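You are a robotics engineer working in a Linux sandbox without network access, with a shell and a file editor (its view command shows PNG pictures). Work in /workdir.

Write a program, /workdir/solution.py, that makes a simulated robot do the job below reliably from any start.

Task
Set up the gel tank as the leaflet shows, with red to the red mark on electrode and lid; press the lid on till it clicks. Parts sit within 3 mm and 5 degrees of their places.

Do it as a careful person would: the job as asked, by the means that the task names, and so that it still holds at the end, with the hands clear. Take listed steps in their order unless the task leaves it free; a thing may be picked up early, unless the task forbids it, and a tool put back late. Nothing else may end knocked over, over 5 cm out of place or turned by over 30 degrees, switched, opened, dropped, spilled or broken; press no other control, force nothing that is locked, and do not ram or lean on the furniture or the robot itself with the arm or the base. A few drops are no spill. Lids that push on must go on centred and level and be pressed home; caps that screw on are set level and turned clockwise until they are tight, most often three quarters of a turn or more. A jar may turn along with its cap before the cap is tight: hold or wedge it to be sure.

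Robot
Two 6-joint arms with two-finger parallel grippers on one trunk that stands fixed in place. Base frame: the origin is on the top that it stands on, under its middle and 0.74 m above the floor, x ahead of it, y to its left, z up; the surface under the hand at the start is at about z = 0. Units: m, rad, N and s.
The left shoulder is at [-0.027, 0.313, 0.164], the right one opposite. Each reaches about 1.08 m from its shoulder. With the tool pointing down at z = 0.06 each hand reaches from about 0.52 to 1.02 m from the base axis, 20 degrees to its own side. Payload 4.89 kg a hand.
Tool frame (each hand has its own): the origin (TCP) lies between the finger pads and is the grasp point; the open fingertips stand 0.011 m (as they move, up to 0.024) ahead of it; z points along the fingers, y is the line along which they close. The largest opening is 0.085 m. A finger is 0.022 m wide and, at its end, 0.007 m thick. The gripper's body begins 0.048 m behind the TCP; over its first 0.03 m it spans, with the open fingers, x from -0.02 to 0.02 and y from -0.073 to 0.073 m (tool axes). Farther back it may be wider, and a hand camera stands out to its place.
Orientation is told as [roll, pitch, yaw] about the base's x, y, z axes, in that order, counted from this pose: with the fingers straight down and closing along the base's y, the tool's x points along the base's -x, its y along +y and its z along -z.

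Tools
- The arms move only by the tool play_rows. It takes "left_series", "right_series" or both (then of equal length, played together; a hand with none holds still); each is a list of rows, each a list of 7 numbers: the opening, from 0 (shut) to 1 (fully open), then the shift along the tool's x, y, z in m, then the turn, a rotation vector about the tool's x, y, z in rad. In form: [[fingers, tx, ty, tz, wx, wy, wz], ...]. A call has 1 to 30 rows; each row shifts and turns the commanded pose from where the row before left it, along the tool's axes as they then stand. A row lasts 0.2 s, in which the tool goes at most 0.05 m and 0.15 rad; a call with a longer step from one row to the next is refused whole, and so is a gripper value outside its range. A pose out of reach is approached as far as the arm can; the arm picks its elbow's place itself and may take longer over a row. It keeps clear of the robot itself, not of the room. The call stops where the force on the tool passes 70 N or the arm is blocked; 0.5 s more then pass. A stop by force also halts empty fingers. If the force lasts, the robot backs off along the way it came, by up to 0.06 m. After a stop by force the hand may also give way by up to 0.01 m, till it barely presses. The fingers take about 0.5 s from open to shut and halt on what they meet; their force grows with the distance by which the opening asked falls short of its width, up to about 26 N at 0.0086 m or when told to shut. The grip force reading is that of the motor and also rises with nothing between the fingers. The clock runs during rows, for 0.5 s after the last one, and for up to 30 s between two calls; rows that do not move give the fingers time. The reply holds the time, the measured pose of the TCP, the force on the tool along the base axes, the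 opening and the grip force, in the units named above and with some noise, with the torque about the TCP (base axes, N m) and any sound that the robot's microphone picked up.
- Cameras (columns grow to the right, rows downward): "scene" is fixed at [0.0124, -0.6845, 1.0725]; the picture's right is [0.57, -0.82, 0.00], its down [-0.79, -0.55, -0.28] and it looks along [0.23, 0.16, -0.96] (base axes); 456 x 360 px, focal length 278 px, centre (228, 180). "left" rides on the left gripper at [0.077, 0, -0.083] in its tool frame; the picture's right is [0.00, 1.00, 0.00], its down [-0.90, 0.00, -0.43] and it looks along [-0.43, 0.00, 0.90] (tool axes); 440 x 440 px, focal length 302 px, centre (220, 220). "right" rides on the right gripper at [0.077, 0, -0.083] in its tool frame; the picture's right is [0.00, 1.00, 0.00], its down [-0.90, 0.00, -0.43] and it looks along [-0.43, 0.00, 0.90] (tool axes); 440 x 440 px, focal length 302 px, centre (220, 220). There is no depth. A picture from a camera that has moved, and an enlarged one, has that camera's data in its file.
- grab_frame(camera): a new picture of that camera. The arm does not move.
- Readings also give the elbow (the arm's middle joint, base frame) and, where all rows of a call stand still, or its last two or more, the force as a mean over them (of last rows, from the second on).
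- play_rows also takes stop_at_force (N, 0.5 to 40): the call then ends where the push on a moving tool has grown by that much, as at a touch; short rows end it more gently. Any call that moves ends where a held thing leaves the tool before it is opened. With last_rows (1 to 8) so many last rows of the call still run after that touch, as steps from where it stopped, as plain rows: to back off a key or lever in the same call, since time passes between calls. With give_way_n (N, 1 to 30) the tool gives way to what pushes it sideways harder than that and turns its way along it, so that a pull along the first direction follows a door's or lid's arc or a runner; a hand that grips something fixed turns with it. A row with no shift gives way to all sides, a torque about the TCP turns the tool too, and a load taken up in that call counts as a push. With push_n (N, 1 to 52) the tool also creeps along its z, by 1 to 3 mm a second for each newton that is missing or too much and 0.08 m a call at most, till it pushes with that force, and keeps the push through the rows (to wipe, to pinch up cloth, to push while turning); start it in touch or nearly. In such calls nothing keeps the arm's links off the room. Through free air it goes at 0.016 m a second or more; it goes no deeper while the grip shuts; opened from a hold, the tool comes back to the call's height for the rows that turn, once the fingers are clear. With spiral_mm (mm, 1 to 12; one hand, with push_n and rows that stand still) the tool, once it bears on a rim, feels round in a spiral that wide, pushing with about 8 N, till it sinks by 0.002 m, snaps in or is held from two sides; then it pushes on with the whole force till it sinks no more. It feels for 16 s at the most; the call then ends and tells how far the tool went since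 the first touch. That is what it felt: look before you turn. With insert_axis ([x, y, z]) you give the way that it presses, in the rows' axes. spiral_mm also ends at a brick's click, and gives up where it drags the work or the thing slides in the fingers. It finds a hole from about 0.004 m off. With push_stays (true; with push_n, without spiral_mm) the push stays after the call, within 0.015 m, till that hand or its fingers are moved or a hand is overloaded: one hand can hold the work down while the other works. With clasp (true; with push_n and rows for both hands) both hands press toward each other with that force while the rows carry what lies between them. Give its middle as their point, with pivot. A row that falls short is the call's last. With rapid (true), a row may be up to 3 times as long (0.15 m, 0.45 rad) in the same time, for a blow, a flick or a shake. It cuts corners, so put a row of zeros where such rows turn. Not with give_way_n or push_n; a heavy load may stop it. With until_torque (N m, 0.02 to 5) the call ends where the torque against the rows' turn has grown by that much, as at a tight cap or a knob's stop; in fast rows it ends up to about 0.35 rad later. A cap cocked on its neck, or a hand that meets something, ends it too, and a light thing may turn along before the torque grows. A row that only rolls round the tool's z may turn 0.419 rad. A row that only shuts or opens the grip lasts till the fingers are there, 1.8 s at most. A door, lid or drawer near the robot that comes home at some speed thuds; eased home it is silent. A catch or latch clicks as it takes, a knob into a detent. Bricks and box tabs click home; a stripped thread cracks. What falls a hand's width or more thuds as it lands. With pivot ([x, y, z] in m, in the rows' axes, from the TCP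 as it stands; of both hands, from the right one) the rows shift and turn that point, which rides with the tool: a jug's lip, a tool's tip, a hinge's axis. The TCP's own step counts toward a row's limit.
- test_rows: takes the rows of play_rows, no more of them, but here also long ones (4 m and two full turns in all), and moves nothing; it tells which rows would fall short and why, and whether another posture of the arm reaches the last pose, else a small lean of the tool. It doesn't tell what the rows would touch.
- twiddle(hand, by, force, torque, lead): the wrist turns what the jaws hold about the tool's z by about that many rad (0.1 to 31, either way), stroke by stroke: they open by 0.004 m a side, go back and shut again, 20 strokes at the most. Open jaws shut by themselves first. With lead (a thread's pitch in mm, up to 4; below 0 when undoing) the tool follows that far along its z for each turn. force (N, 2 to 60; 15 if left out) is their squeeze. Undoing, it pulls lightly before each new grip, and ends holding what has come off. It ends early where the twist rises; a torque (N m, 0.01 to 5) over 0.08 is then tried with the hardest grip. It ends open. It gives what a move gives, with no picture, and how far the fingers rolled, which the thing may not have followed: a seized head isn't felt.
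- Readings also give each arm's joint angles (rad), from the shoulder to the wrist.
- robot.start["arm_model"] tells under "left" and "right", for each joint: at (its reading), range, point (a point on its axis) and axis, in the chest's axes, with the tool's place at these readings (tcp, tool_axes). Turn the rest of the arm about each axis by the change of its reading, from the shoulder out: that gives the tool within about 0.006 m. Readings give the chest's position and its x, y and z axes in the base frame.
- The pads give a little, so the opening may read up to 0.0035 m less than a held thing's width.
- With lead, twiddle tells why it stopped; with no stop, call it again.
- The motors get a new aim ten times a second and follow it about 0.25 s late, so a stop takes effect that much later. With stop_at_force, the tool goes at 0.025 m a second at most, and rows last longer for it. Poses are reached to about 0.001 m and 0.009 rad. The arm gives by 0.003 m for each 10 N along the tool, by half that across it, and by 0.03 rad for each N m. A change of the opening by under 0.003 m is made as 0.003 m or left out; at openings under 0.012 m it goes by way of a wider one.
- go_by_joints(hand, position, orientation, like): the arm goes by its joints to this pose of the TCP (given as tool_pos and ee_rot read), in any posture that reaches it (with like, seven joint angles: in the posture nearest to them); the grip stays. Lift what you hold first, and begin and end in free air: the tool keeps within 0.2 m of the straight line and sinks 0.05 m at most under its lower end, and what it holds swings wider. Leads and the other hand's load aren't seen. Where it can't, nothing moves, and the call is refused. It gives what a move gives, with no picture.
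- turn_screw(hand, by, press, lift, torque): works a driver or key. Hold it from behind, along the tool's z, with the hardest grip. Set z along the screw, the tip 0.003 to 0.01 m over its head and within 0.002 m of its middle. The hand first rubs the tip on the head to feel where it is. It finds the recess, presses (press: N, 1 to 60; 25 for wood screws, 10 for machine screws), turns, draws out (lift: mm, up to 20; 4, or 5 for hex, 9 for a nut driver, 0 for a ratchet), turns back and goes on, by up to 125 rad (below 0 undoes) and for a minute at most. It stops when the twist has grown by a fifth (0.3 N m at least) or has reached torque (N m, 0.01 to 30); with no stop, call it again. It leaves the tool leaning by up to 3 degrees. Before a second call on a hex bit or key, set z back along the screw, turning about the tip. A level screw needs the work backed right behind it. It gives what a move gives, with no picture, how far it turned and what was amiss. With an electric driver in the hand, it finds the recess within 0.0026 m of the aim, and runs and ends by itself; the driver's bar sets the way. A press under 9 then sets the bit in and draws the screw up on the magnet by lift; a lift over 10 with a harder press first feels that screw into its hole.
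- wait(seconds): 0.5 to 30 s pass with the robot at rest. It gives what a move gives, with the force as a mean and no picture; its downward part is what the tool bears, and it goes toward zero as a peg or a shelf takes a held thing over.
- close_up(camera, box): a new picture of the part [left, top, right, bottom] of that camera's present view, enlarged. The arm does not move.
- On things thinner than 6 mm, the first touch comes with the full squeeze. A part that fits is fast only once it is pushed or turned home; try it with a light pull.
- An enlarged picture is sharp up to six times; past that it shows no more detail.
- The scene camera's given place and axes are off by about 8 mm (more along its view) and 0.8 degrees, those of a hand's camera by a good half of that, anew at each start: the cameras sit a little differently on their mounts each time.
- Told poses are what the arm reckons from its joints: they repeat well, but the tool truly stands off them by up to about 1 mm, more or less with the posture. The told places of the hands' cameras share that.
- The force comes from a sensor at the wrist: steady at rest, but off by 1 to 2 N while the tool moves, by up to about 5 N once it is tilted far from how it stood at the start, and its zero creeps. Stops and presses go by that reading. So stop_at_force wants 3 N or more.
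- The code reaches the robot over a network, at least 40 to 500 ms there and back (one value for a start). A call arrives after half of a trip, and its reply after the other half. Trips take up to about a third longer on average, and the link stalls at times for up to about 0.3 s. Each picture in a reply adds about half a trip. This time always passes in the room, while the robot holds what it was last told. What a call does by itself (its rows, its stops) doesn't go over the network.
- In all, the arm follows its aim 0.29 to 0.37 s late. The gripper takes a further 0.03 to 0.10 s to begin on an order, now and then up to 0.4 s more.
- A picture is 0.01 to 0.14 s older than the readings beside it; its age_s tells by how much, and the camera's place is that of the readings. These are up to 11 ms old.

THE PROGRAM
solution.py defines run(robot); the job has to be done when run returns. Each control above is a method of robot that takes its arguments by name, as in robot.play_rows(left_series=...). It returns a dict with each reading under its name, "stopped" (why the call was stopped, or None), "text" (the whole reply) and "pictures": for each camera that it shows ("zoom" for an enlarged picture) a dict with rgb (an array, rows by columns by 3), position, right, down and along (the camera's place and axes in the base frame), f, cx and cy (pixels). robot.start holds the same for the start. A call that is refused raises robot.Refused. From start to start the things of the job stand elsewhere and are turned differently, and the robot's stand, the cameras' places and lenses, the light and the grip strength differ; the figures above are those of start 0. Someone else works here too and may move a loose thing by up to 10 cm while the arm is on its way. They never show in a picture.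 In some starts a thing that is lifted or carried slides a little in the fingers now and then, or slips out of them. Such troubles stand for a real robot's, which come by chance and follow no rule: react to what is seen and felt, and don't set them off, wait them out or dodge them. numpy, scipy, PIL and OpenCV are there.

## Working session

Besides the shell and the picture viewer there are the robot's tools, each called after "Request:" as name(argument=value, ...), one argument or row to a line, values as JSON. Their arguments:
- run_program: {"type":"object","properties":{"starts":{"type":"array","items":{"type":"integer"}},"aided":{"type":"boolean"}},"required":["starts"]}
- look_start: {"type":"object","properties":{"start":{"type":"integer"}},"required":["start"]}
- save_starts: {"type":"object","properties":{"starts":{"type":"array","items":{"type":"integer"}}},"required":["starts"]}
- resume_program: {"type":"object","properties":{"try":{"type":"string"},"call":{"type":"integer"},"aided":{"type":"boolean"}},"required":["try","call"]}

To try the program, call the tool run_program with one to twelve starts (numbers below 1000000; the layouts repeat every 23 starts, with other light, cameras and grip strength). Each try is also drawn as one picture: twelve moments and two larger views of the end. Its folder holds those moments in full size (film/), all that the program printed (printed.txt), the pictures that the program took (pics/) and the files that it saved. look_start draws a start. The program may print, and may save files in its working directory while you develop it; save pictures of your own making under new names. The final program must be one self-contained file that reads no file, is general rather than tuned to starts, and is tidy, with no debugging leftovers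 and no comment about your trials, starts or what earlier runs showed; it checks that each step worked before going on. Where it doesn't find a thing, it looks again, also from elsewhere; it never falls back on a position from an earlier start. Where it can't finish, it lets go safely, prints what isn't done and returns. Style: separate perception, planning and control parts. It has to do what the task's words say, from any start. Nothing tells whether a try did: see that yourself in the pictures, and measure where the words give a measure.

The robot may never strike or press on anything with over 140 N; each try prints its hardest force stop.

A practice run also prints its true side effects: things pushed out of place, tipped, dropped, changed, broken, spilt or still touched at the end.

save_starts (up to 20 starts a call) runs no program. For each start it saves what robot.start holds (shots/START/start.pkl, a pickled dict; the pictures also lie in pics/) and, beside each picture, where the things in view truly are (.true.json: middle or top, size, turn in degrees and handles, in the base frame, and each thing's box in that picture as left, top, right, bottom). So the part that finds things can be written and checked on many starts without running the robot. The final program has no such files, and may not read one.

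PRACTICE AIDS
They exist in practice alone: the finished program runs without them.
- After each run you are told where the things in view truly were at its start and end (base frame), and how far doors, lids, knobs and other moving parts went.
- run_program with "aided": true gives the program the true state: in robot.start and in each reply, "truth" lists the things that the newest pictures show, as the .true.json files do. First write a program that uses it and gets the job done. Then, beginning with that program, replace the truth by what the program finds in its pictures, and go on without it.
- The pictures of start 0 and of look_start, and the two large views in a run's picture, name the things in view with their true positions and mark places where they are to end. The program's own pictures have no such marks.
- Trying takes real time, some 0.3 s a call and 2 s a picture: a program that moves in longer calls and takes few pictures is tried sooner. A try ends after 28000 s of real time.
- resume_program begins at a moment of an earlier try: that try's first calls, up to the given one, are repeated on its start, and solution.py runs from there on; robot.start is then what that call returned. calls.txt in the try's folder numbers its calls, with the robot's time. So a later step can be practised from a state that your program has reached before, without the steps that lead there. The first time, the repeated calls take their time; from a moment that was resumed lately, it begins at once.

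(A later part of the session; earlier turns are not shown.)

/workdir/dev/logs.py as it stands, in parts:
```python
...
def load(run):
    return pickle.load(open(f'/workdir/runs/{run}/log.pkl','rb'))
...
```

View /workdir/dev/m.png

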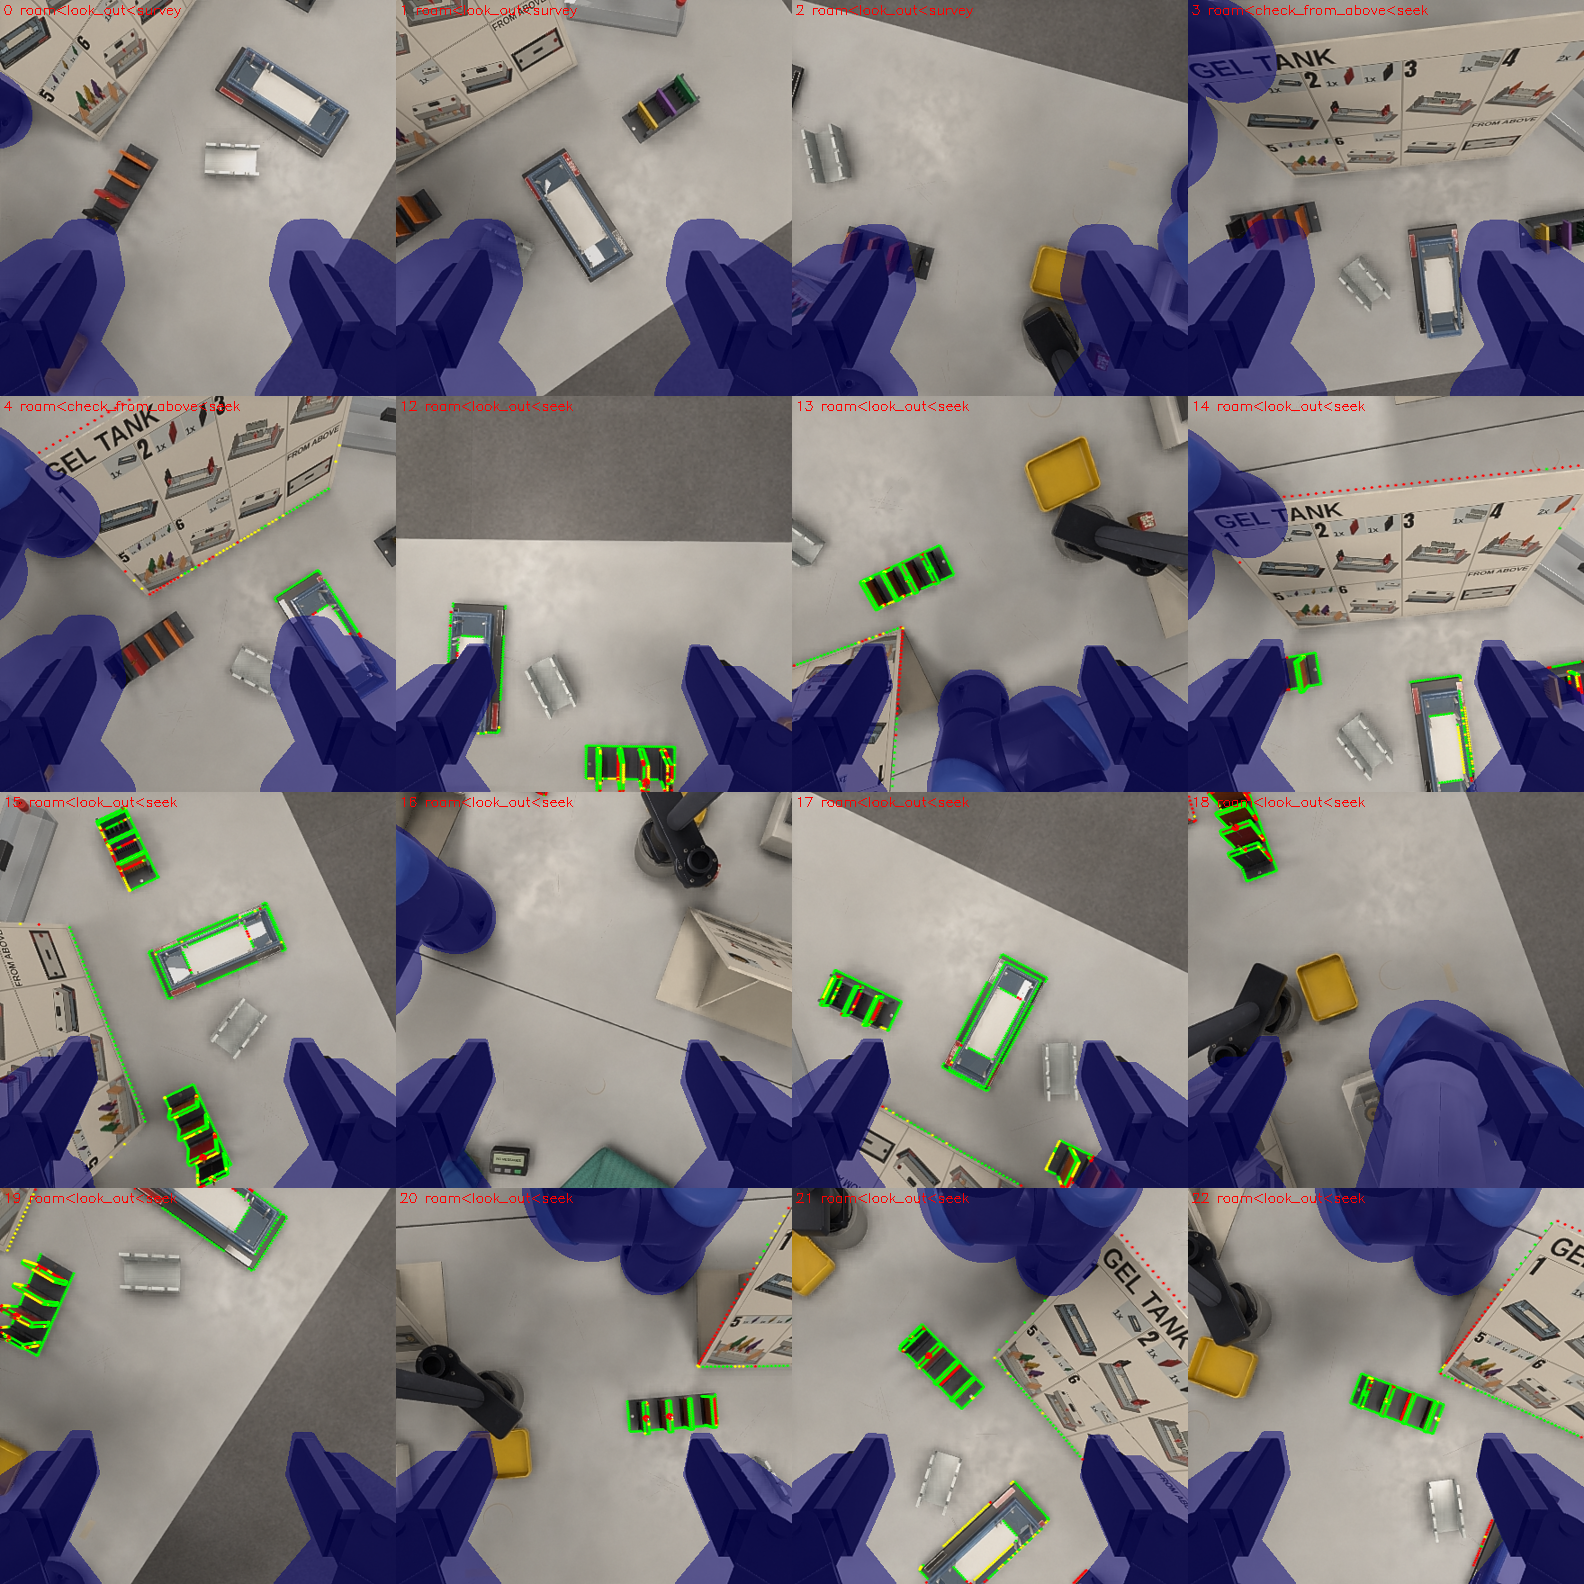

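```bash
cd /workdir && cat src/45_planner.py
```

```text
# ---------------------------------------------------------------------------
# Planning: grasps, paths and viewpoints
# ---------------------------------------------------------------------------

MAST = placed(np.vstack([beads((-0.01, 0, 0.05), (-0.16, 0, 0.80), 0.06, 13),
                         beads((0, -0.02, 0.08), (0, 0.02, 0.08), 0.09, 2),
                         beads((-0.16, 0, 0.85), (-0.08, 0, 1.0), 0.12, 3)]), np.eye(4))
FULL_OPENING = 0.085
UNSEEN_HEIGHT = 0.29    # nothing on the bench is taller
TRAVEL_HEIGHT = 0.09    # the hand and its load keep over this where they can
ROOMY = 0.035           # more clearance than this earns nothing
TIGHT = 0.005           # less clearance than this rules a pose out
LINK_ROOM = 0.012       # what the arm's links keep from the leaflet on top of that
FINGER_ROOM = 0.0018    # what the fingers keep from the things beside a part
STANDOFF = 0.05         # the hand comes to a part, and leaves it, along its fingers from this far
LIFT = 0.05
BEST_MERIT = 0.073


@cache
def load_beads(shape):
    """Spheres that fill a part, in its own frame."""
    middle, half = shape.bounds
    radius = np.clip(half.min(), 0.008, 0.014)
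    inner = np.maximum(half - 0.8 * radius, 0)
    grid = np.array(list(itertools.product(*(np.linspace(-h, h, int(np.ceil(h / 0.013)) + 1) for h in inner))))
    filled = gap_to_boxes((middle + grid[:, None], 0.0), np.eye(4), shape.solids) < 0.8 * radius
    return np.c_[middle + grid, np.full(len(grid), radius)][filled]


def backed_off(tool, distance=STANDOFF):
    return tool @ frame((0.0, 0.0, -distance))


def touching(points, pose, boxes):
    """Indices of the points that have no finger's room from boxes given in a frame."""
    local, found = carry(inverse(pose), points).T.copy(), []
    for middle, half in boxes:
        near = np.arange(len(points))
        for axis in (1, 0, 2):
            near = near[np.abs(local[axis, near] - middle[axis]) < half[axis] + FINGER_ROOM]
        outside = np.maximum(np.abs(local[:, near].T - middle) - half, 0)
        found.append(near[np.linalg.norm(outside, axis=1) < FINGER_ROOM])
    return np.concatenate(found) if found else []


@dataclass
class Grasps:
    """All ways of closing the fingers on one piece of a part."""
    frames: np.ndarray      # the tool in the part's frame
    families: np.ndarray    # alike but for their depth
    firmness: np.ndarray    # 0 to 1, by the area that the pads bear on
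    levers: np.ndarray      # from the middle of that area to the part's middle


def fingertip_places(pinch, axes):
    """Families of places, from the piece's middle, for fingertips that are turned like the axes."""
    half, (across, _, along) = pinch.piece[1], axes.T
    extent, thin = np.abs(along) @ half, half.argmin()
    for side in np.arange(-40, 41, 5) * MM:
        yield side * across + np.arange(-extent, extent + 0.01, 1.5 * MM)[:, None] * along
    if thin != pinch.axis and abs(along[thin]) > 0.45:
        # A plate that lies on its face leaves room only for the fingertips' lower corners.
        down, long = np.eye(3)[thin] * np.sign(along[thin]), 3 - thin - pinch.axis
        corner = 11 * MM * across * np.sign(np.round(across @ down, 6))
        for place in np.arange(-half[long] + 1.5 * MM, half[long], 2 * MM):
            yield [(half[thin] - MM) * down + place * np.eye(3)[long] - corner]


@cache
def grasps_on(shape, pinch):
    middle, half = pinch.piece
    closing, found = np.eye(3)[pinch.axis], []
    pad = np.array(list(itertools.product(np.arange(-10.5, 11), [0], -np.arange(0.5, 28)))) * MM
    for angle in np.radians(np.arange(0, 360, 7.5)):
        along = rot(pinch.axis, angle) @ np.roll(closing, 1)
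        axes = np.c_[np.cross(closing, along), closing, along]
        for tips in map(np.array, fingertip_places(pinch, axes)):
            points, family = tips[:, None] + pad @ axes.T, len(found)
            bearing = (np.abs(points) < half).all(axis=2)
            areas = bearing.sum(axis=1)
            for i in np.flatnonzero((areas >= 13) & ~bearing[:, pad[:, 2] < -0.026].any(axis=1)):
                found.append((frame(middle + tips[i] - finger_reach(pinch.width) * along, axes), family,
                              np.sqrt(min(areas[i] / 420, 1)) - 1e-5 * areas[i],
                              shape.bounds[0] - middle - points[i, bearing[i]].mean(axis=0)))
    columns = [np.array(column) for column in zip(*found)]
    fingers = np.vstack([finger_beads(pinch.opening), finger_beads(pinch.width, 2.5 * MM)])
    free = gap_to_boxes(placed(fingers, columns[0]), np.eye(4), shape.solids) > FINGER_ROOM
    return Grasps(*(column[free] for column in columns))


@dataclass
class Move:
    """One way to take a part and set it down."""
    pinch: Pinch
    grasp: np.ndarray       # the tool in the part's frame
    goal: np.ndarray        # the part's frame when it has been set down
    merit: float
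    drop: float = 0.0       # how far over that the fingers may have to let go


def looking_at(target, distance, axes, camera):
    """The tool frame with these axes whose camera has the target in its picture's middle."""
    camera = frame(axes=axes) @ camera
    return frame(target - distance * camera[:3, 2] - camera[:3, 3], axes)


class Planner:
    """Plans for the working hand among the things whose places are known."""

    def __init__(self, hand, idle, places):
        self.hand, self.idle, self.arm, self.places = hand, idle, hand.arm, places
        self.barred = []        # tool frames that turned out not to work
        self.random = np.random.default_rng(0)

    def idle_body(self):
        return join(*self.idle.arm.body(self.idle.posture, self.idle.gap).values())

    def clearance(self, q, gap, load=None, close=False):
        """Free space round the arm in each posture; -1 where the joints can't take it.

        The load is given as spheres in the base frame. With close, the fingers and
        the load are not held off the bench and the job's small things, and the upper
        arm may, as a last resort, come right up to the leaflet's stand.
        """
        q = np.atleast_2d(q)
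        result = np.full(len(q), -1.0)
        valid = self.arm.slack(q) > 0.04
        if not valid.any():
            return result
        body = self.arm.body(q[valid], gap)
        end = body["hand"]
        if load is not None:
            end = join(end, (np.broadcast_to(load[0], (len(q),) + load[0].shape[1:])[valid], load[1]))
        outer = join(end, body["wrist"], body["fore"])
        moving = join(outer, body["upper"])
        bulky = outer[1] > (0.025 if close else 0.0)
        exposed = outer[0][:, bulky], outer[1][bulky]
        gaps = [gap_between(join(end, body["wrist"]), join(body["foot"], body["shoulder"])),
                gap_between(end, body["upper"]), gap_between((end[0][:, 4:], end[1][4:]), body["fore"]),
                gap_between(moving, MAST), gap_between(moving, self.idle_body()) - 0.015, gap_to_bench(exposed)]
        exposed = join(exposed, body["shoulder"], body["upper"])
        gaps += [gap_to_boxes(exposed, pose, [SHAPES[thing].bounds])
                 for thing, pose in self.places.items() if thing != "leaflet"]
        if "leaflet" in self.places:
            leaflet = self.places["leaflet"]
            inner = np.minimum(gap_to_leaflet(body["shoulder"], leaflet),
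                               gap_to_leaflet(body["upper"], leaflet) - LINK_ROOM)
            gaps += [gap_to_leaflet(end, leaflet),
                     gap_to_leaflet(join(body["wrist"], body["fore"]), leaflet) - LINK_ROOM,
                     np.maximum(inner, 0.008 + 0.2 * inner) if close else inner]
        else:
            gaps.append(gap_to_bench(outer) - UNSEEN_HEIGHT + ROOMY)
        result[valid] = np.min(gaps, axis=0)
        return result

    def room(self, tools, gap, load=None, close=False):
        return self.clearance(self.arm.postures(tools), gap, load, close)

    def path(self, goal, load=None):
        """Tool frames that lead to the goal clear of everything, or None.

        The load is given as spheres in the tool's frame.
        """
        arm, gap, start = self.arm, self.hand.opening, self.hand.posture
        end = arm.postures(goal)[0]
        if not np.isfinite(end).all():
            return None
        riding = hand_beads(gap) if load is None else np.vstack([hand_beads(gap), load])

        def room(q):
            return self.clearance(q, gap, None if load is None else placed(load, arm.tools(q)))

        def sweep(stops):
            return np.vstack([np.linspace(a, b, int(np.abs(b - a).max() / 0.035) + 2)[1:]
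                              for a, b in zip(stops[:-1], stops[1:])])

        def cost(stops):
            q = sweep(stops)
            tools = arm.tools(q)
            spots = np.vstack([self.hand.aim[:3, 3], tools[:, :3, 3]])
            strides = np.linalg.norm(np.diff(spots, axis=0), axis=1)
            due = np.minimum(ends[0] + 0.2 * np.linalg.norm(spots[1:] - spots[0], axis=1),
                             ends[1] + 0.2 * np.linalg.norm(spots[1:] - spots[-1], axis=1))
            free = room(q)
            if (free < np.minimum(due - 0.003, TIGHT)).any():
                return np.inf
            short = max(np.max(np.minimum(due, ROOMY) - free) - 0.003, 0)
            low = np.maximum(TRAVEL_HEIGHT - gap_to_bench(placed(riding, tools)), 0) @ strides
            return 60 * short + 80 * low + 0.004 * len(q) + strides.sum()

        def lifted(q, height):
            """The posture with the hand raised, and nearer to the shoulder if need be."""
            tool = raised(arm.tools(q)[0], height)
            inward = unit((arm.shoulder - tool[:3, 3]) * (1, 1, 0))
            options = arm.postures([frame(inward * d) @ tool for d in np.arange(0, 0.3, 0.02)])
            return options[np.argmax(arm.slack(options) > 0.05)]

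        def routes():
            yield [start, end]
            for height in (0.04, 0.1, 0.2, 0.32):
                for a, b in ((height, 0), (0, height), (height, height)):
                    yield [start, lifted(start, a), lifted(end, b), end]
            for _ in range(250):
                a, b = (lifted(q, self.random.choice((0, 0.03, 0.08, 0.15, 0.25))) for q in (start, end))
                via = a + (b - a) * self.random.uniform(0.1, 0.9)
                yield [start, a, via + self.random.normal(0, (0.3, 0.3, 0.4, 0.3, 0.1, 0.4)), b, end]

        ends = room(np.array([start, end]))
        if ends[1] < -LINK_ROOM:
            return None
        best, least = None, np.inf
        for count, stops in enumerate(routes()):
            value = cost(stops) if np.isfinite(stops).all() else np.inf
            if value < least:
                best, least = stops, value
            if least < (0.25 if count < 12 else 1.5 + count / 40):
                break
        if best is None:
            return None
        tools, kept = arm.tools(sweep(best)), [self.hand.aim]
        for tool, following in zip(tools[:-1], tools[1:]):
            distance, angle = apart(kept[-1], following)
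            if distance > 0.045 or angle > 0.14:
                kept.append(tool)
        return kept[1:] + [goal]

    def headroom(self, thing, goal):
        """How far over a goal the part has to be to pass over all that stands near it."""
        hull = carry(goal, SHAPES[thing].hull)
        tops = [carry(pose, SHAPES[other].hull)[:, 2].max() for other, pose in self.places.items()
                if other not in (thing, "leaflet")
                and gap_to_boxes((hull[None], 0.0), pose, [SHAPES[other].bounds])[0] < 0.03]
        return max(max(tops, default=0.0) + 0.02 - hull[:, 2].min(), 0.035)

    def fitting(self, thing, pinch, pose):
        """Which grasps on a part at a pose come from above and have room for the fingers, all the way in."""
        tools, hull = pose @ grasps_on(SHAPES[thing], pinch).frames, carry(pose, SHAPES[thing].hull)
        level = min(floor_under(thing, pose, self.places), hull[:, 2].min())
        obstacles = []
        for other, place in self.places.items():
            solids = SHAPES[other].solids
            if other not in (thing, "leaflet") and gap_to_boxes((hull[None], 0.0), place, solids)[0] < 0.16:
                tops = np.array([carry(place, corners(box))[:, 2].max() for box in solids])
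                obstacles.append((place, np.array(solids)[tops > level + 0.002], tops.max()))
        free = tools[:, 2, 2] < -0.49
        for gap, back in [(pinch.width, 0.0)] + [(pinch.opening, back) for back in np.arange(0, STANDOFF, 0.007)]:
            fingers = placed(finger_beads(gap), backed_off(tools[free], back))[0]
            able = fingers[..., 2].min(axis=1) > level + 0.6 * MM
            for place, boxes, top in obstacles:
                rows, columns = np.nonzero((fingers[..., 2] < top + FINGER_ROOM) & able[:, None])
                able[rows[touching(fingers[rows, columns], place, boxes)]] = False
            free[free] = able
        return free

    def room_at(self, thing, pinch, grasps, pose, height):
        """The arm's least clearance while it takes or leaves a part at a pose, for each grasp."""
        tools = pose @ grasps
        rooms = [self.room(tools, pinch.opening, close=True), self.room(backed_off(tools), pinch.opening, close=True)]
        for rise in (0.5 * height, height):
            load = placed(load_beads(SHAPES[thing]), raised(pose, rise))
            rooms.append(self.room(raised(tools, rise), pinch.width, load, close=True) + 0.003)
        for barred in self.barred:
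            like = ((np.linalg.norm(tools[:, :3, 3] - barred[:3, 3], axis=1) < 0.012)
                    & (np.einsum("nij,ij->n", tools[:, :3, :3], barred[:3, :3]) > 2.95))
            rooms.append(np.where(like, -1.0, 1.0))
        return np.min(rooms, axis=0)

    def can_grip(self, thing):
        """Whether the hand can close on a part where it is."""
        pose = self.places[thing]
        for pinch in SHAPES[thing].pinches:
            grasps = grasps_on(SHAPES[thing], pinch).frames[self.fitting(thing, pinch, pose)]
            grasps = grasps[::len(grasps) // 100 + 1]
            if len(grasps) and any((self.room_at(thing, pinch, grasps @ turn, pose, LIFT) > TIGHT).any()
                                   for turn in (UPRIGHT, HALF_TURN)):
                return True
        return False

    def blocker(self, thing):
        """A part that must go before this one can be gripped; None if none must, or that won't help."""
        hull, rest = (carry(self.places[thing], SHAPES[thing].hull)[None], 0.0), dict(self.places)
        near = sorted((other for other in SEATS if other not in (thing, "carrier")),
                      key=lambda other: gap_to_boxes(hull, rest[other], SHAPES[other].solids)[0])
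        for other in [None] + near[:4]:
            rest.pop(other, None)
            if Planner(self.hand, self.idle, rest).can_grip(thing):
                return other
        return None

    def best_move(self, thing, pose, goals, memo=None):
        """The best way to bring a part from a pose to one of the goals in one go, or None."""
        shape, best, memo = SHAPES[thing], None, {} if memo is None else memo

        def fits(pinch, place):
            key = pinch, place.tobytes()
            if key not in memo:
                memo[key] = self.fitting(thing, pinch, place)
            return memo[key]

        for pinch, goal in itertools.product(shape.pinches, goals):
            if best and best.merit > BEST_MERIT - pinch.penalty:
                continue
            options = grasps_on(shape, pinch)
            merits = 0.02 * options.firmness - pinch.penalty
            for place in (pose, goal):
                tilt = np.arccos(np.clip(-options.frames[:, :3, 2] @ place[2, :3], -1, 1))
                merits = merits - 0.012 * tilt - 0.12 * np.linalg.norm(options.levers @ place[:2, :3].T, axis=1)
            order = np.argsort(-merits)
            order = order[(fits(pinch, pose) & fits(pinch, goal))[order]]
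            order = order[np.sort(np.unique(options.families[order], return_index=True)[1])][:90]
            if not len(order):
                continue
            grasps = np.concatenate([options.frames[order], options.frames[order] @ HALF_TURN])
            merits, room = np.tile(merits[order], 2), self.room_at(thing, pinch, grasps, pose, LIFT)
            able = room > TIGHT
            if able.any():
                there = self.room_at(thing, pinch, grasps[able], goal, self.headroom(thing, goal))
                room[able] = np.minimum(room[able], there)
            first, second = self.arm.postures(pose @ grasps), self.arm.postures(goal @ grasps)
            merits += (np.minimum(room, ROOMY)
                       + 0.06 * np.minimum(np.minimum(self.arm.slack(first), self.arm.slack(second)), 0.3)
                       - 0.0006 * np.abs(first - second).max(axis=1)
                       - 0.0003 * np.abs(first - self.hand.posture).max(axis=1))
            i = np.argmax(np.where(room > TIGHT, merits, -np.inf))
            if room[i] > TIGHT and (best is None or merits[i] > best.merit):
                best = Move(pinch, grasps[i], goal, merits[i])
        return best

    def move_to_seat(self, thing, pose, memo=None):
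        """The best move into the part's seat; it lets go a little over it if it must."""
        seats = SHAPES[thing].alike(seat_of(thing, self.places["tank"]))
        for drop in (0.0, 0.004, 0.008):
            move = self.best_move(thing, pose, [raised(seat, drop) for seat in seats], memo)
            if move:
                return Move(move.pinch, move.grasp, raised(move.goal, -drop), move.merit - 2 * drop, drop)
        return None

    def stopovers(self, thing, near, bare):
        """Poses in which a part can be put down on the bare bench, the nearer ones first."""
        shape, found = SHAPES[thing], []
        rim = np.array([(x, y, 0) for x in np.linspace(-1, 1, 9) for y in np.linspace(-1, 1, 5)])
        for _ in range(1500):
            spin = turned(2, self.random.uniform(-np.pi, np.pi))
            attitude = spin @ shape.rests[self.random.integers(len(shape.rests))]
            hull = carry(attitude, shape.hull)
            spot = near[:2] + self.random.normal(0, self.random.choice((0.03, 0.12, 0.25)), 2)
            pose = frame((*spot - hull[:, :2].mean(axis=0), self.places["tank"][2, 3] - hull[:, 2].min())) @ attitude
            heading = turned(2, np.arctan2(-attitude[0, 1], attitude[1, 1]))
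            half = np.ptp(carry(inverse(heading), hull), axis=0) / 2 + 0.025
            footprint = (*spot, 0.0) + carry(heading, rim * half)
            if 0.27 < np.linalg.norm(spot - self.arm.shoulder[:2]) < 0.8 and bare(footprint).all() and all(
                    gap_to_boxes((footprint[None], 0.0), place, [SHAPES[other].bounds])[0] > 0.005
                    for other, place in self.places.items() if other != thing):
                found.append(pose)
        return sorted(found[:60], key=lambda pose: np.linalg.norm(pose[:2, 3] - near[:2]))

    def move_to_stopover(self, thing, pose, home, bare):
        """The best move to the part's first place, or one on the bench, from which its seat is well reached."""
        best, least, memo = None, -np.inf, {}
        spheres = placed(load_beads(SHAPES[thing]), home)
        vacant = all(gap_to_boxes(spheres, self.places[other], SHAPES[other].solids)[0] > 0 for other in SEATS)
        for count, stop in enumerate([home] * vacant + self.stopovers(thing, pose[:3, 3], bare)):
            first = self.best_move(thing, pose, SHAPES[thing].alike(stop), memo)
            if first and first.merit > least:
                second = self.move_to_seat(thing, first.goal, memo)
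                merit = min(first.merit, second.merit) if second else first.merit - 1
                merit -= 0.03 * apart(pose, stop)[0]
                if merit > least:
                    best, least = first, merit
            if least > 0.045 - 0.001 * count:
                break
        return best

    def sight(self, tools, points):
        """Which points the hand's camera sees from each tool frame, with the fingers open."""
        tools = np.reshape(tools, (-1, 4, 4))
        cameras = tools @ self.hand.camera
        rays = points[None] - cameras[:, None, :3, 3]
        local = rays @ cameras[:, :3, :3]
        u, v = (local[..., i] / np.maximum(local[..., 2], 1e-3) for i in (0, 1))
        seen = (np.maximum(np.abs(u), np.abs(v)) < 0.92 * self.hand.field) & (
            (v < 0.1) | (np.abs(u) < np.minimum(0.28, 0.55 - 0.7 * v)))
        body = self.arm.body(self.arm.postures(tools), FULL_OPENING)
        length, rays = np.linalg.norm(rays, axis=-1), unit(rays)
        for centres, radii in (body["foot"], body["shoulder"], body["upper"], self.idle_body(), MAST):
            towards = centres - cameras[:, None, :3, 3]
            along = rays @ towards.transpose(0, 2, 1)
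            near = (towards ** 2).sum(-1)[:, None] - along ** 2 < radii ** 2
            seen &= ~(near & (along > 0) & (along < length[..., None])).any(axis=2)
        if "leaflet" in self.places:
            for t in np.linspace(0.3, 0.95, 8):
                spots = cameras[:, None, :3, 3] + rays * (length * t)[..., None]
                gaps = gap_to_leaflet((spots.reshape(-1, 1, 3), 0.0), self.places["leaflet"])
                seen &= gaps.reshape(seen.shape) > 0.003
        return seen

    def viewpoints(self, points, distance, axes, taken=(), load=None):
        """Tool frames that show the points, best if turned like the axes and away from views taken."""
        target, heading = points.mean(axis=0), yaw_of(axes @ DOWN)
        like = looking_at(target, distance, axes, self.hand.camera)
        tools = np.array([like] + [
            looking_at(target, distance * far, rot(2, heading + yaw) @ rot(1, pitch) @ rot(0, roll) @ DOWN,
                       self.hand.camera)
            for yaw, pitch, roll, far in itertools.product(
                np.radians(np.arange(0, 360, 30)), (0.45, 0.2, 0.0, -0.2), (0.0, 0.3, -0.3), (1.0, 1.35))])
        room = self.room(tools, self.hand.opening, None if load is None else placed(load, tools))
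        able = (room > 2 * TIGHT) & (gap_to_bench(placed(hand_beads(FULL_OPENING), tools)) > TRAVEL_HEIGHT)
        tools, room = tools[able], room[able]
        if not len(tools):
            return []
        cost = (np.array([0.1 * angle + 0.5 * far for far, angle in (apart(like, tool) for tool in tools)])
                + 1.5 * (1 - self.sight(tools, points).mean(axis=1))
                + 8 * (ROOMY - np.minimum(room, ROOMY))
                + 0.5 * (0.25 - np.minimum(self.arm.slack(self.arm.postures(tools)), 0.25)))
        rays = unit((tools @ self.hand.camera)[:, :3, 3] - target)
        for spot in taken:
            cost += 1.2 * np.maximum(0.6 - np.linalg.norm(rays - unit(spot - target), axis=1), 0)
        return list(tools[np.argsort(cost)[:6]])

    def overview(self, tools, cells):
        """How well, from 0 to 1, each tool frame's camera shows the cells from above."""
        cameras = (np.reshape(tools, (-1, 4, 4)) @ self.hand.camera)[:, :3, 3]
        steep = unit(cameras[:, None] - cells[None])[..., 2]
        return self.sight(tools, cells) * np.clip((steep - 0.72) / 0.12, 0, 1)

    def lookouts(self, cells, weights, taken):
        """High tool frames, those that show most of the weighted cells from above first."""
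        arm = self.arm
        tools = np.array([
            frame(arm.shoulder * (1, 1, 0) + rot(2, heading) @ (reach, arm.side * OFFSET, 0.43),
                  rot(2, heading + spin) @ rot(1, pitch) @ DOWN)
            for heading, reach, spin, pitch in itertools.product(
                np.radians(np.arange(-125, 126, 25)), (0.30, 0.45, 0.60), (0.0, 1.4, -1.4, 2.8, -2.8), (0.45, 0.2))])
        tools = tools[self.room(tools, FULL_OPENING) > ROOMY]
        if not len(tools):
            return []
        cameras = (tools @ self.hand.camera)[:, :3, 3]
        gain = self.overview(tools, cells) @ weights
        gain /= 1 + 0.06 * np.abs(arm.postures(tools) - self.hand.posture).max(axis=1)
        for spot in taken:
            gain *= np.clip(np.linalg.norm(cameras - spot, axis=1) / 0.12, 0.1, 1)
        return list(tools[np.argsort(-gain)[:6]])
```

```bash
cd /workdir && cat src/20_parts.py && cat src/00_head.py
```

```text
# ---------------------------------------------------------------------------
# The things of the job, measured in mm. Each has its origin under its middle
# and z up; the tank's and the lid's x points to the red end, a plate's x
# through its faces.
# ---------------------------------------------------------------------------

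CHANNELS = (None, "any", "light", "dark", "warm", "red", "orange", "yellow", "green", "blue", "purple")
SIDES = (-1, 1)


def span(extent):
    """A range as (low, high); a single number n stands for -n..n."""
    return (-extent, extent) if np.isscalar(extent) else tuple(sorted(extent))


def block(x, y, z):
    """A box as its middle and its half sizes, in m."""
    spans = np.array([span(x), span(y), span(z)]) * MM
    return np.array([spans.mean(axis=1), (spans[:, 1] - spans[:, 0]) / 2])


def corners(box):
    return box[0] + box[1] * np.array(list(itertools.product(SIDES, repeat=3)))


def rectangle(u, v):
    (u0, u1), (v0, v1) = span(u), span(v)
    return [(u0, v0), (u1, v0), (u1, v1), (u0, v1)]


def circle(u, radius):
    return [(u + radius * np.cos(a), radius * np.sin(a)) for a in np.arange(16) * np.pi / 8]


def prism(outline, extent, rim="any", crease="any", axis=2, step=3.0, foot=True, rounding=0.0):
    """Points on the edges of an anticlockwise outline drawn out along an axis.

    Each row holds a point, the normals of the two faces that meet there, the channels
    in which the edge shows with one and with both faces in view, and its radius.
    """
    outline, (low, high), rows = np.array(outline, float), span(extent), []
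    sides = np.roll(outline, -1, axis=0) - outline
    normals = np.c_[unit(sides[:, ::-1] * (1, -1)), np.zeros(len(sides))]

    def add(start, end, first, second):
        count = max(int(round(np.linalg.norm(end - start) / step)), 1 if len(outline) > 4 else 3)
        for t in (np.arange(count) + 0.5) / count:
            rows.append([(start + t * (end - start)) * MM, first, second])

    for i, (point, side) in enumerate(zip(outline, sides)):
        for level, facing in ((high, 1), (low, -1))[:1 + foot]:
            add(np.r_[point, level], np.r_[point + side, level], normals[i], (0, 0, facing))
        if high > low and np.cross(normals[i - 1], normals[i])[2] > 0:
            add(np.r_[point, low], np.r_[point, high], normals[i - 1], normals[i])
    rows = np.roll(np.array(rows), axis + 1, axis=2).reshape(-1, 9)
    return np.c_[rows, np.tile((CHANNELS.index(rim), CHANNELS.index(crease), rounding * MM), (len(rows), 1))]


def rim_probes(channel, x, y, z, margin, count):
    """Probes across the outline of a rectangle: (channel, point inside, point outside)."""
    long = [(channel, (u, s * (y - margin), z), (u, s * (y + margin), z))
            for s in SIDES for u in np.linspace(-x + 2 * margin, x - 2 * margin, count)]
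    return long + [(channel, (s * (x - margin), v, z), (s * (x + margin), v, z))
                   for s in SIDES for v in (-y / 2, y / 2)]


@dataclass(frozen=True, eq=False)
class Pinch:
    """A piece of a part that the fingers can close on, along one of the part's axes."""
    piece: np.ndarray
    axis: int
    opening: float
    penalty: float = 0.0

    @property
    def width(self):
        return 2 * self.piece[1, self.axis]


@dataclass(frozen=True, eq=False)
class Shape:
    solids: list                # boxes that make up the thing
    edges: np.ndarray           # rows of prism()
    probes: list = ()           # contrasts that tell it from above, see rim_probes()
    enough: float = 0.0         # the probes' least sum where the thing stands
    sure: float = 0.55          # least share of its edges that pictures must bear out
    paints: list = ()           # (box, channel, weight) for telling it in any attitude
    pinches: list = ()
    rests: list = ()            # attitudes in which it may be put down on the bench
    twins: list = ()            # turns about its middle that leave it looking the same
    falls: list = ()            # other attitudes that a first look may take for the same
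    hides: bool = True          # whether its solids are true enough to tell what it hides
    clear: bool = False         # whether the tank shows through it

    @cached_property
    def hull(self):
        return np.vstack([corners(box) for box in self.solids])

    @cached_property
    def bounds(self):
        return block(*(np.c_[self.hull.min(axis=0), self.hull.max(axis=0)] / MM))

    @property
    def small(self):
        return self.bounds[1].max() < 0.04

    def alike(self, pose):
        """The frames that stand for the same placing as this one."""
        middle = frame(self.bounds[0])
        return [pose] + [pose @ middle @ twin @ inverse(middle) for twin in self.twins]


UPRIGHT, HALF_TURN = np.eye(4), turned(2, np.pi)
LYING = [turned(1, s * np.pi / 2) for s in SIDES]


def rolled(angle, height):
    """A turn about a line along x at a height."""
    return frame((0, 0, height * MM)) @ turned(0, angle) @ frame((0, 0, -height * MM))


def tank_shape():
    solids = [block(125, 50, (0, 10)), block(106, 32, (10, 14)), block(63.5, 28.5, (14, 26))]
    base = prism(rectangle(125, 50), (1, 10), "dark", None, step=5, rounding=1.5)
    edges = [base[np.abs(np.abs(base[:, 0]) - 90 * MM) > 27 * MM],     # not beside the labels
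             prism(rectangle(111.2, 37.1), (40, 40), "blue", None, step=5, foot=False),
             prism(rectangle(63.5, 28.5), (26, 26), "light", "light", step=5, foot=False)]
    probes = rim_probes("dark", 125, 50, 10, 7, 4)
    for s in SIDES:
        solids += [block(106, (s * 28.5, s * 32), (10, 48)), block((s * 102.5, s * 106), 32, (10, 48)),
                   block(111, (s * 32, s * 37), (35, 40)), block((s * 106, s * 111), 37, (35, 40))]
        solids += [block((t * x - 1.75, t * x + 1.75), (s * 24, s * 28.5), (14, 46))
                   for t in SIDES for x in (52.3, 62.3, 92)]
        probes += [("red", (x, s * 43, 10), (-x, s * 43, 10)) for x in (75, 90, 105)]
        probes += [("light", (s * 45, y, 26), (s * 85, y, 14)) for y in (-12, 12)]
        probes += [("blue", (s * 85, y, 14), (s * 30, y, 26)) for y in (-12, 12)]
    labels = [(block((67, 113), (s * 40, s * 47), (10, 10.5)), "red", 1) for s in SIDES]
    return Shape(solids, np.vstack(edges), probes, 12, paints=labels + [(block(125, 50, (0, 10)), "black", 1)])


def rack_shape(length, solids, slots, colours):
    probes = rim_probes("dark", length, 31, 4, 7, 3)
    probes += [(colour, (x, s * y, 45), (x, s * 60, 4))
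               for colour in colours for x in slots for s in SIDES for y in (8, 20)]
    solids = [block(length, 31, (0, 4))] + solids
    return Shape(solids, prism(rectangle(length, 31), (0, 4), "dark", None, step=4), probes, 17,
                 paints=[(box, "black", 1) for box in solids], twins=[HALF_TURN])


def plate_pinches(thickness, z, opening):
    body = block(thickness / 2, 28, z)
    return [Pinch(body, 0, opening), Pinch(body, 1, 0.070, 0.02)]


def electrode_shape(channel):
    body, pin = block(4, 28, (0, 52)), block(2.3, 2.3, (52, 67))
    edges = [prism(rectangle(4, 28), (0, 52), channel if channel == "red" else "any"),
             prism(circle(0, 3.8), (52, 53.5), "yellow", None),
             prism(circle(0, 2), (54, 65.5), "yellow", None, step=2, foot=False)]
    return Shape([body, pin], np.vstack(edges), paints=[(body, channel, 1), (pin, "yellow", 6)],
                 pinches=plate_pinches(8, (0, 52), 0.026) + [Pinch(body, 2, 0.085, 0.04)],
                 rests=[UPRIGHT] + LYING, twins=[HALF_TURN])


def gate_shape():
    body = block(3, 28, (0, 42))
    return Shape([body], prism(rectangle(3, 28), (0, 42), "orange"), paints=[(body, "orange", 1)],
                 pinches=plate_pinches(6, (0, 42), 0.022) + [Pinch(body, 2, 0.056, 0.04)],
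                 rests=[UPRIGHT] + LYING, twins=[turned(axis, np.pi) for axis in range(3)])


def comb_shape(channel):
    spine, teeth = block(2.5, 28, (22.5, 44)), block(1, 22.5, (0, 22.5))
    return Shape([spine, teeth], prism(rectangle(2.5, 28), (22.5, 44), channel),
                 paints=[(spine, channel, 1), (teeth, channel, 0.5)],
                 pinches=plate_pinches(5, (22.5, 44), 0.019) + [Pinch(block(1, 22.5, (0, 44)), 2, 0.058, 0.05)],
                 rests=LYING, twins=[HALF_TURN])


def carrier_shape():
    notches = [(x + dx, z) for x in (28, 0, -28)
               for dx, z in ((5, 36), (2.8, 33), (2.8, 28.5), (-2.8, 28.5), (-2.8, 33), (-5, 36))]
    wall = [(z, x) for x, z in [(-50, 0), (50, 0), (50, 36)] + notches + [(-50, 36)]][::-1]
    floor = block(50, 28, (0, 4))
    solids, edges, probes = [floor], [prism(rectangle(50, 23), (0, 4))], []
    pinches = [Pinch(block(50, 28, (0, 36)), 1, 0.074), Pinch(block(50, 19, (0, 4)), 2, 0.022, 0.04)]
    for s in SIDES:
        y = (s * 23, s * 28)
        solids += [block(50, y, (0, 28.5))]
        solids += [block((t * a, t * b), y, (28.5, 36)) for t in SIDES for a, b in ((4, 24), (32, 50))]
        edges += [prism(wall, y, axis=1)]
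        probes += [("light", (t * x, s * 25.5, 36), (t * x, s * beside, 36))
                   for t in SIDES for x in (10, 18, 38, 46) for beside in (18, 33)]
        probes += [("light", (x + dx, s * 25.5, 36), (x, s * 25.5, 36))
                   for x in (-28, 0, 28, -55, 55) for dx in (-11, 11) if abs(x + dx) < 50]
        pinches += [Pinch(block(50, y, (4, 36)), 1, 0.024, 0.015)]
    falls = [rolled(np.pi, 18)] + [frame((0, y * MM, 10 * MM)) @ rolled(s * np.pi / 2, 18)
                                   for s in SIDES for y in (-9, 9)]
    edges = np.vstack(edges)
    seams = np.hypot(np.abs(edges[:, 1]) - 23 * MM, edges[:, 2]) < 0.1 * MM
    return Shape(solids, edges[~seams], probes, 30, pinches=pinches, rests=[UPRIGHT] + LYING,
                 twins=[HALF_TURN], falls=falls)


def lid_shape():
    handle = block(25, 7, (46, 64))
    sockets = [block((s * 91, s * 105), 7, (46, 56)) for s in SIDES]
    edges = [prism(rectangle(111, 37), (0, 46), step=8),
             prism(rectangle(24.8, 7), (46, 64), "dark", None, step=2.5, rounding=1.8),
             prism(circle(-98, 8.8), (46, 56), "dark", None),
             prism(circle(98, 8.8), (46, 56), "red", None)]
    probes = [("warm", outside, inside) for _, inside, outside in rim_probes(None, 111, 37, 46, 12, 3)]
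    probes += [("dark", (x, 0, 64), (x, s * 22, 46)) for s in SIDES for x in (-18, 0, 18)]
    probes += [("dark", (s * 18, 0, 64), (s * x, 0, 46)) for s in SIDES for x in (45, 70)]
    probes += [(channel, (x, 0, 54), (x + dx, s * dy, 46)) for channel, x in (("dark", -98), ("red", 98))
               for s in SIDES for dx, dy in ((0, 22), (-0.2 * x, 18), (-0.3 * x, 5))]
    return Shape([block(111, 37, (0, 46)), handle] + sockets, np.vstack(edges), probes, 20, 0.45,
                 paints=[(handle, "black", 1), (sockets[0], "black", 1), (sockets[1], "red", 2)],
                 pinches=[Pinch(handle, 1, 0.040), Pinch(handle, 0, 0.070, 0.012)],
                 rests=[UPRIGHT], falls=[rolled(a, 53) for a in np.radians(np.arange(-120, 121, 15))], clear=True)


# A leaflet's origin is the middle of its lower front edge; its face leans back along y.
LEAFLET_WIDTH, LEAFLET_SIDE = 420, [(0, 0), (193, 0), (155, 265)]


def leaflet_shape():
    x, slope = LEAFLET_WIDTH / 2, np.r_[0, LEAFLET_SIDE[2]]
    probes = [("warm", np.r_[u, 0, 0] + 0.05 * slope, (u, -18, 0)) for u in np.linspace(20 - x, x - 20, 10)]
    probes += [("warm", np.r_[s * (x - 14), 0, 0] + t * slope, np.r_[s * (x + 18), 0, 0] + t * slope)
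               for s in SIDES for t in (0.05, 0.2, 0.35, 0.5, 0.7, 0.9)]
    edges = prism(LEAFLET_SIDE, x, "warm", "warm", axis=0, step=8)
    on_face = np.abs(edges[:, 1:3] @ unit(slope[:0:-1] * (1, -1))) < MM
    steps = [block(x, (t * slope[1], 193 - 38 * t), (t * slope[2], (t + 0.1) * slope[2])) for t in np.arange(10) / 10]
    return Shape(steps, edges[on_face], probes, 12, 0.35, hides=False)


PLATE_SLOTS, COMB_SLOTS = (-63, -21, 21, 63), (-42, 0, 42)
SHAPES = {
    "leaflet": leaflet_shape(),
    "tank": tank_shape(),
    "plate rack": rack_shape(
        87, [block((x + s * 4.3, x + s * 8.3), 28, (4, 16)) for x in PLATE_SLOTS for s in SIDES],
        PLATE_SLOTS, ("red", "orange")),
    "comb rack": rack_shape(
        72, [block(59, (s * 23, s * 28), (4, 28.5)) for s in SIDES]
        + [block((s * a, s * b), (t * 23, t * 28), (28.5, 36))
           for s in SIDES for t in SIDES for a, b in ((4, 38), (46, 59))],
        COMB_SLOTS, ("yellow", "purple", "green")),
    "red electrode": electrode_shape("red"),
    "black electrode": electrode_shape("black"),
    "carrier": carrier_shape(),
    "first gate": gate_shape(),
    "second gate": gate_shape(),
    "purple comb": comb_shape("purple"),
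    "yellow comb": comb_shape("yellow"),
    "green comb": comb_shape("green"),
    "lid": lid_shape(),
}

# Each rack's slots, the height at which parts stand in them, and the parts that it keeps.
RACKS = {
    "plate rack": (PLATE_SLOTS, 4, ("red electrode", "first gate", "second gate", "black electrode")),
    "comb rack": (COMB_SLOTS, 6, ("purple comb", "yellow comb", "green comb")),
}

# The leaflet's steps in their order: the parts of each, and their seats (x, z) in the tank.
STEPS = [
    {"red electrode": (98, 14), "black electrode": (-98, 14)},
    {"carrier": (0, 26)},
    {"first gate": (57.3, 26), "second gate": (-57.3, 26)},
    {"purple comb": (28, 32), "yellow comb": (0, 32), "green comb": (-28, 32)},
    {"lid": (0, 40)},
]
SEATS = {thing: seat for step in STEPS for thing, seat in step.items()}


def seat_of(thing, tank):
    x, z = SEATS[thing]
    return tank @ frame((x * MM, 0.0, z * MM))


def finger_reach(gap):
    """How far the fingertips stand ahead of the TCP at an opening."""
    return 0.0243 - 0.0133 * ((gap - 0.015) / 0.070) ** 2
"""Sets up a gel tank: electrodes, carrier, casting gates, combs and lid."""

import itertools
from collections import Counter
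from dataclasses import dataclass
from functools import cache, cached_property

import cv2
import numpy as np
from scipy.optimize import least_squares, linear_sum_assignment
from scipy.spatial.transform import Rotation

MM = 1e-3
```

```bash
cd /workdir && export OMP_NUM_THREADS=1 OPENBLAS_NUM_THREADS=1 && cat dev/logs.py && ls dev shots | head -150 && python3 - <<'E'
import json,glob
for s in sorted(glob.glob('/workdir/shots/*'),key=lambda x:int(x.split('/')[-1]))[:24]:
    seen={}
    for f in glob.glob(s+'/pics/*.true.json'):
        d=json.load(open(f))
        T=d if isinstance(d,list) else d.get('things',d)
        for t in T:
            if 'leaflet' in t.get('name',''): seen={k:v for k,v in t.items() if k not in('box','name')}
    print(s.split('/')[-1],seen)
E
```

```text
import pickle,glob,os
def load(run):
    return pickle.load(open(f'/workdir/runs/{run}/log.pkl','rb'))
RUNS=[os.path.basename(os.path.dirname(f)) for f in sorted(glob.glob('/workdir/runs/01[01]_*/log.pkl'),key=lambda s:int(s.split('start')[1].split('/')[0]))]
dev:
aided1.py
base0.py
brief.sh
build.sh
cal_010_start1.pkl
cal_010_start6.pkl
cal_011_start0.pkl
cal_011_start10.pkl
cal_011_start11.pkl
cal_011_start12.pkl
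cal_011_start13.pkl
cal_011_start2.pkl
cal_011_start3.pkl
cal_011_start4.pkl
cal_011_start5.pkl
cal_011_start7.pkl
cal_011_start8.pkl
cal_011_start9.pkl
e.py
e1.py
e2.py
e3.py
e4.py
env.py
feas.py
held.pkl
held2.pkl
lay.py
leaf.py
leaf2.py
lids.pkl
logs.py
m.png
m1.png
m1.py
m2.png
m2.py
m3.png
m3.py
m4.png
m4.py
mast.py
meas.py
mont.py
mos.py
ortho.py
p1.py
p2.py
p3.py
p4.py
p5.py
p6.py
p7.py
p8.py
p9.py
q.pkl
q2.pkl
q3.pkl
show.py
showlog.py
sub.py
t1.py
t10.py
t11.py
t12.py
t13.py
t14.py
t15.py
t16.py
t17.py
t18.py
t19.py
t2.py
t20.py
t21.py
t22.py
t23.py
t24.py
t25.py
t26.py
t27.py
t28.py
t29.py
t3.py
t30.py
t31.py
t32.py
t33.py
t4.py
t5.py
t6.py
t7.py
t8.py
t9.py
wrap.py

shots:
0
1
10
11
12
13
14
15
16
17
18
19
2
20
21
22
23
24
25
26
27
28
29
3
30
31
32
33
34
35
36
37
38
39
4
40
41
42
43
44
45
48
5
52
53
6
61
7
8
9
0 {'centre': [0.535, -0.49, 0.133], 'size': [0.42, 0.193, 0.265], 'yaw': -89.0, 'tilt': 0, 'foot_top_z': [0.0, 0.265]}
1 {'centre': [0.359, 0.51, 0.133], 'size': [0.42, 0.193, 0.265], 'yaw': 41.0, 'tilt': 0, 'foot_top_z': [0.0, 0.265]}
2 {}
3 {'centre': [0.364, 0.547, 0.133], 'size': [0.42, 0.193, 0.265], 'yaw': 50.0, 'tilt': 0, 'foot_top_z': [0.0, 0.265]}
4 {'centre': [0.414, 0.639, 0.133], 'size': [0.42, 0.193, 0.265], 'yaw': 57.0, 'tilt': 0, 'foot_top_z': [0.0, 0.265]}
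5 {'centre': [0.505, 0.673, 0.133], 'size': [0.42, 0.193, 0.265], 'yaw': 50.0, 'tilt': 0, 'foot_top_z': [0.0, 0.265]}
6 {}
7 {}
8 {'centre': [0.373, 0.635, 0.133], 'size': [0.42, 0.193, 0.265], 'yaw': 44.0, 'tilt': 0, 'foot_top_z': [0.0, 0.265]}
9 {'centre': [0.252, 0.992, 0.133], 'size': [0.42, 0.193, 0.265], 'yaw': -135.0, 'tilt': 0, 'foot_top_z': [0.0, 0.265]}
10 {'centre': [0.589, -0.491, 0.133], 'size': [0.42, 0.193, 0.265], 'yaw': -91.0, 'tilt': 0, 'foot_top_z': [0.0, 0.265]}
11 {'centre': [0.498, -0.565, 0.133], 'size': [0.42, 0.193, 0.265], 'yaw': -90.0, 'tilt': 0, 'foot_top_z': [0.0, 0.265]}
12 {'centre': [0.356, 0.554, 0.133], 'size': [0.42, 0.193, 0.265], 'yaw': 29.0, 'tilt': 0, 'foot_top_z': [0.0, 0.265]}
13 {'centre': [0.581, -0.598, 0.133], 'size': [0.42, 0.193, 0.265], 'yaw': -95.0, 'tilt': 0, 'foot_top_z': [0.0, 0.265]}
14 {'centre': [0.35, 0.578, 0.133], 'size': [0.42, 0.193, 0.265], 'yaw': 41.0, 'tilt': 0, 'foot_top_z': [0.0, 0.265]}
15 {}
16 {'centre': [0.312, 0.589, 0.133], 'size': [0.42, 0.193, 0.265], 'yaw': 37.0, 'tilt': 0, 'foot_top_z': [0.0, 0.265]}
17 {'centre': [0.376, 0.595, 0.133], 'size': [0.42, 0.193, 0.265], 'yaw': 55.0, 'tilt': 0, 'foot_top_z': [0.0, 0.265]}
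18 {'centre': [0.455, 0.692, 0.133], 'size': [0.42, 0.193, 0.265], 'yaw': 39.0, 'tilt': 0, 'foot_top_z': [0.0, 0.265]}
19 {'centre': [0.359, 0.592, 0.133], 'size': [0.42, 0.193, 0.265], 'yaw': 45.0, 'tilt': 0, 'foot_top_z': [0.0, 0.265]}
20 {'centre': [0.533, 0.712, 0.133], 'size': [0.42, 0.193, 0.265], 'yaw': 63.0, 'tilt': 0, 'foot_top_z': [0.0, 0.265]}
21 {'centre': [0.353, 0.579, 0.133], 'size': [0.42, 0.193, 0.265], 'yaw': 46.0, 'tilt': 0, 'foot_top_z': [0.0, 0.265]}
22 {'centre': [0.388, 0.534, 0.133], 'size': [0.42, 0.193, 0.265], 'yaw': 46.0, 'tilt': 0, 'foot_top_z': [0.0, 0.265]}
23 {'centre': [0.529, -0.491, 0.133], 'size': [0.42, 0.193, 0.265], 'yaw': -88.0, 'tilt': 0, 'foot_top_z': [0.0, 0.265]}
```

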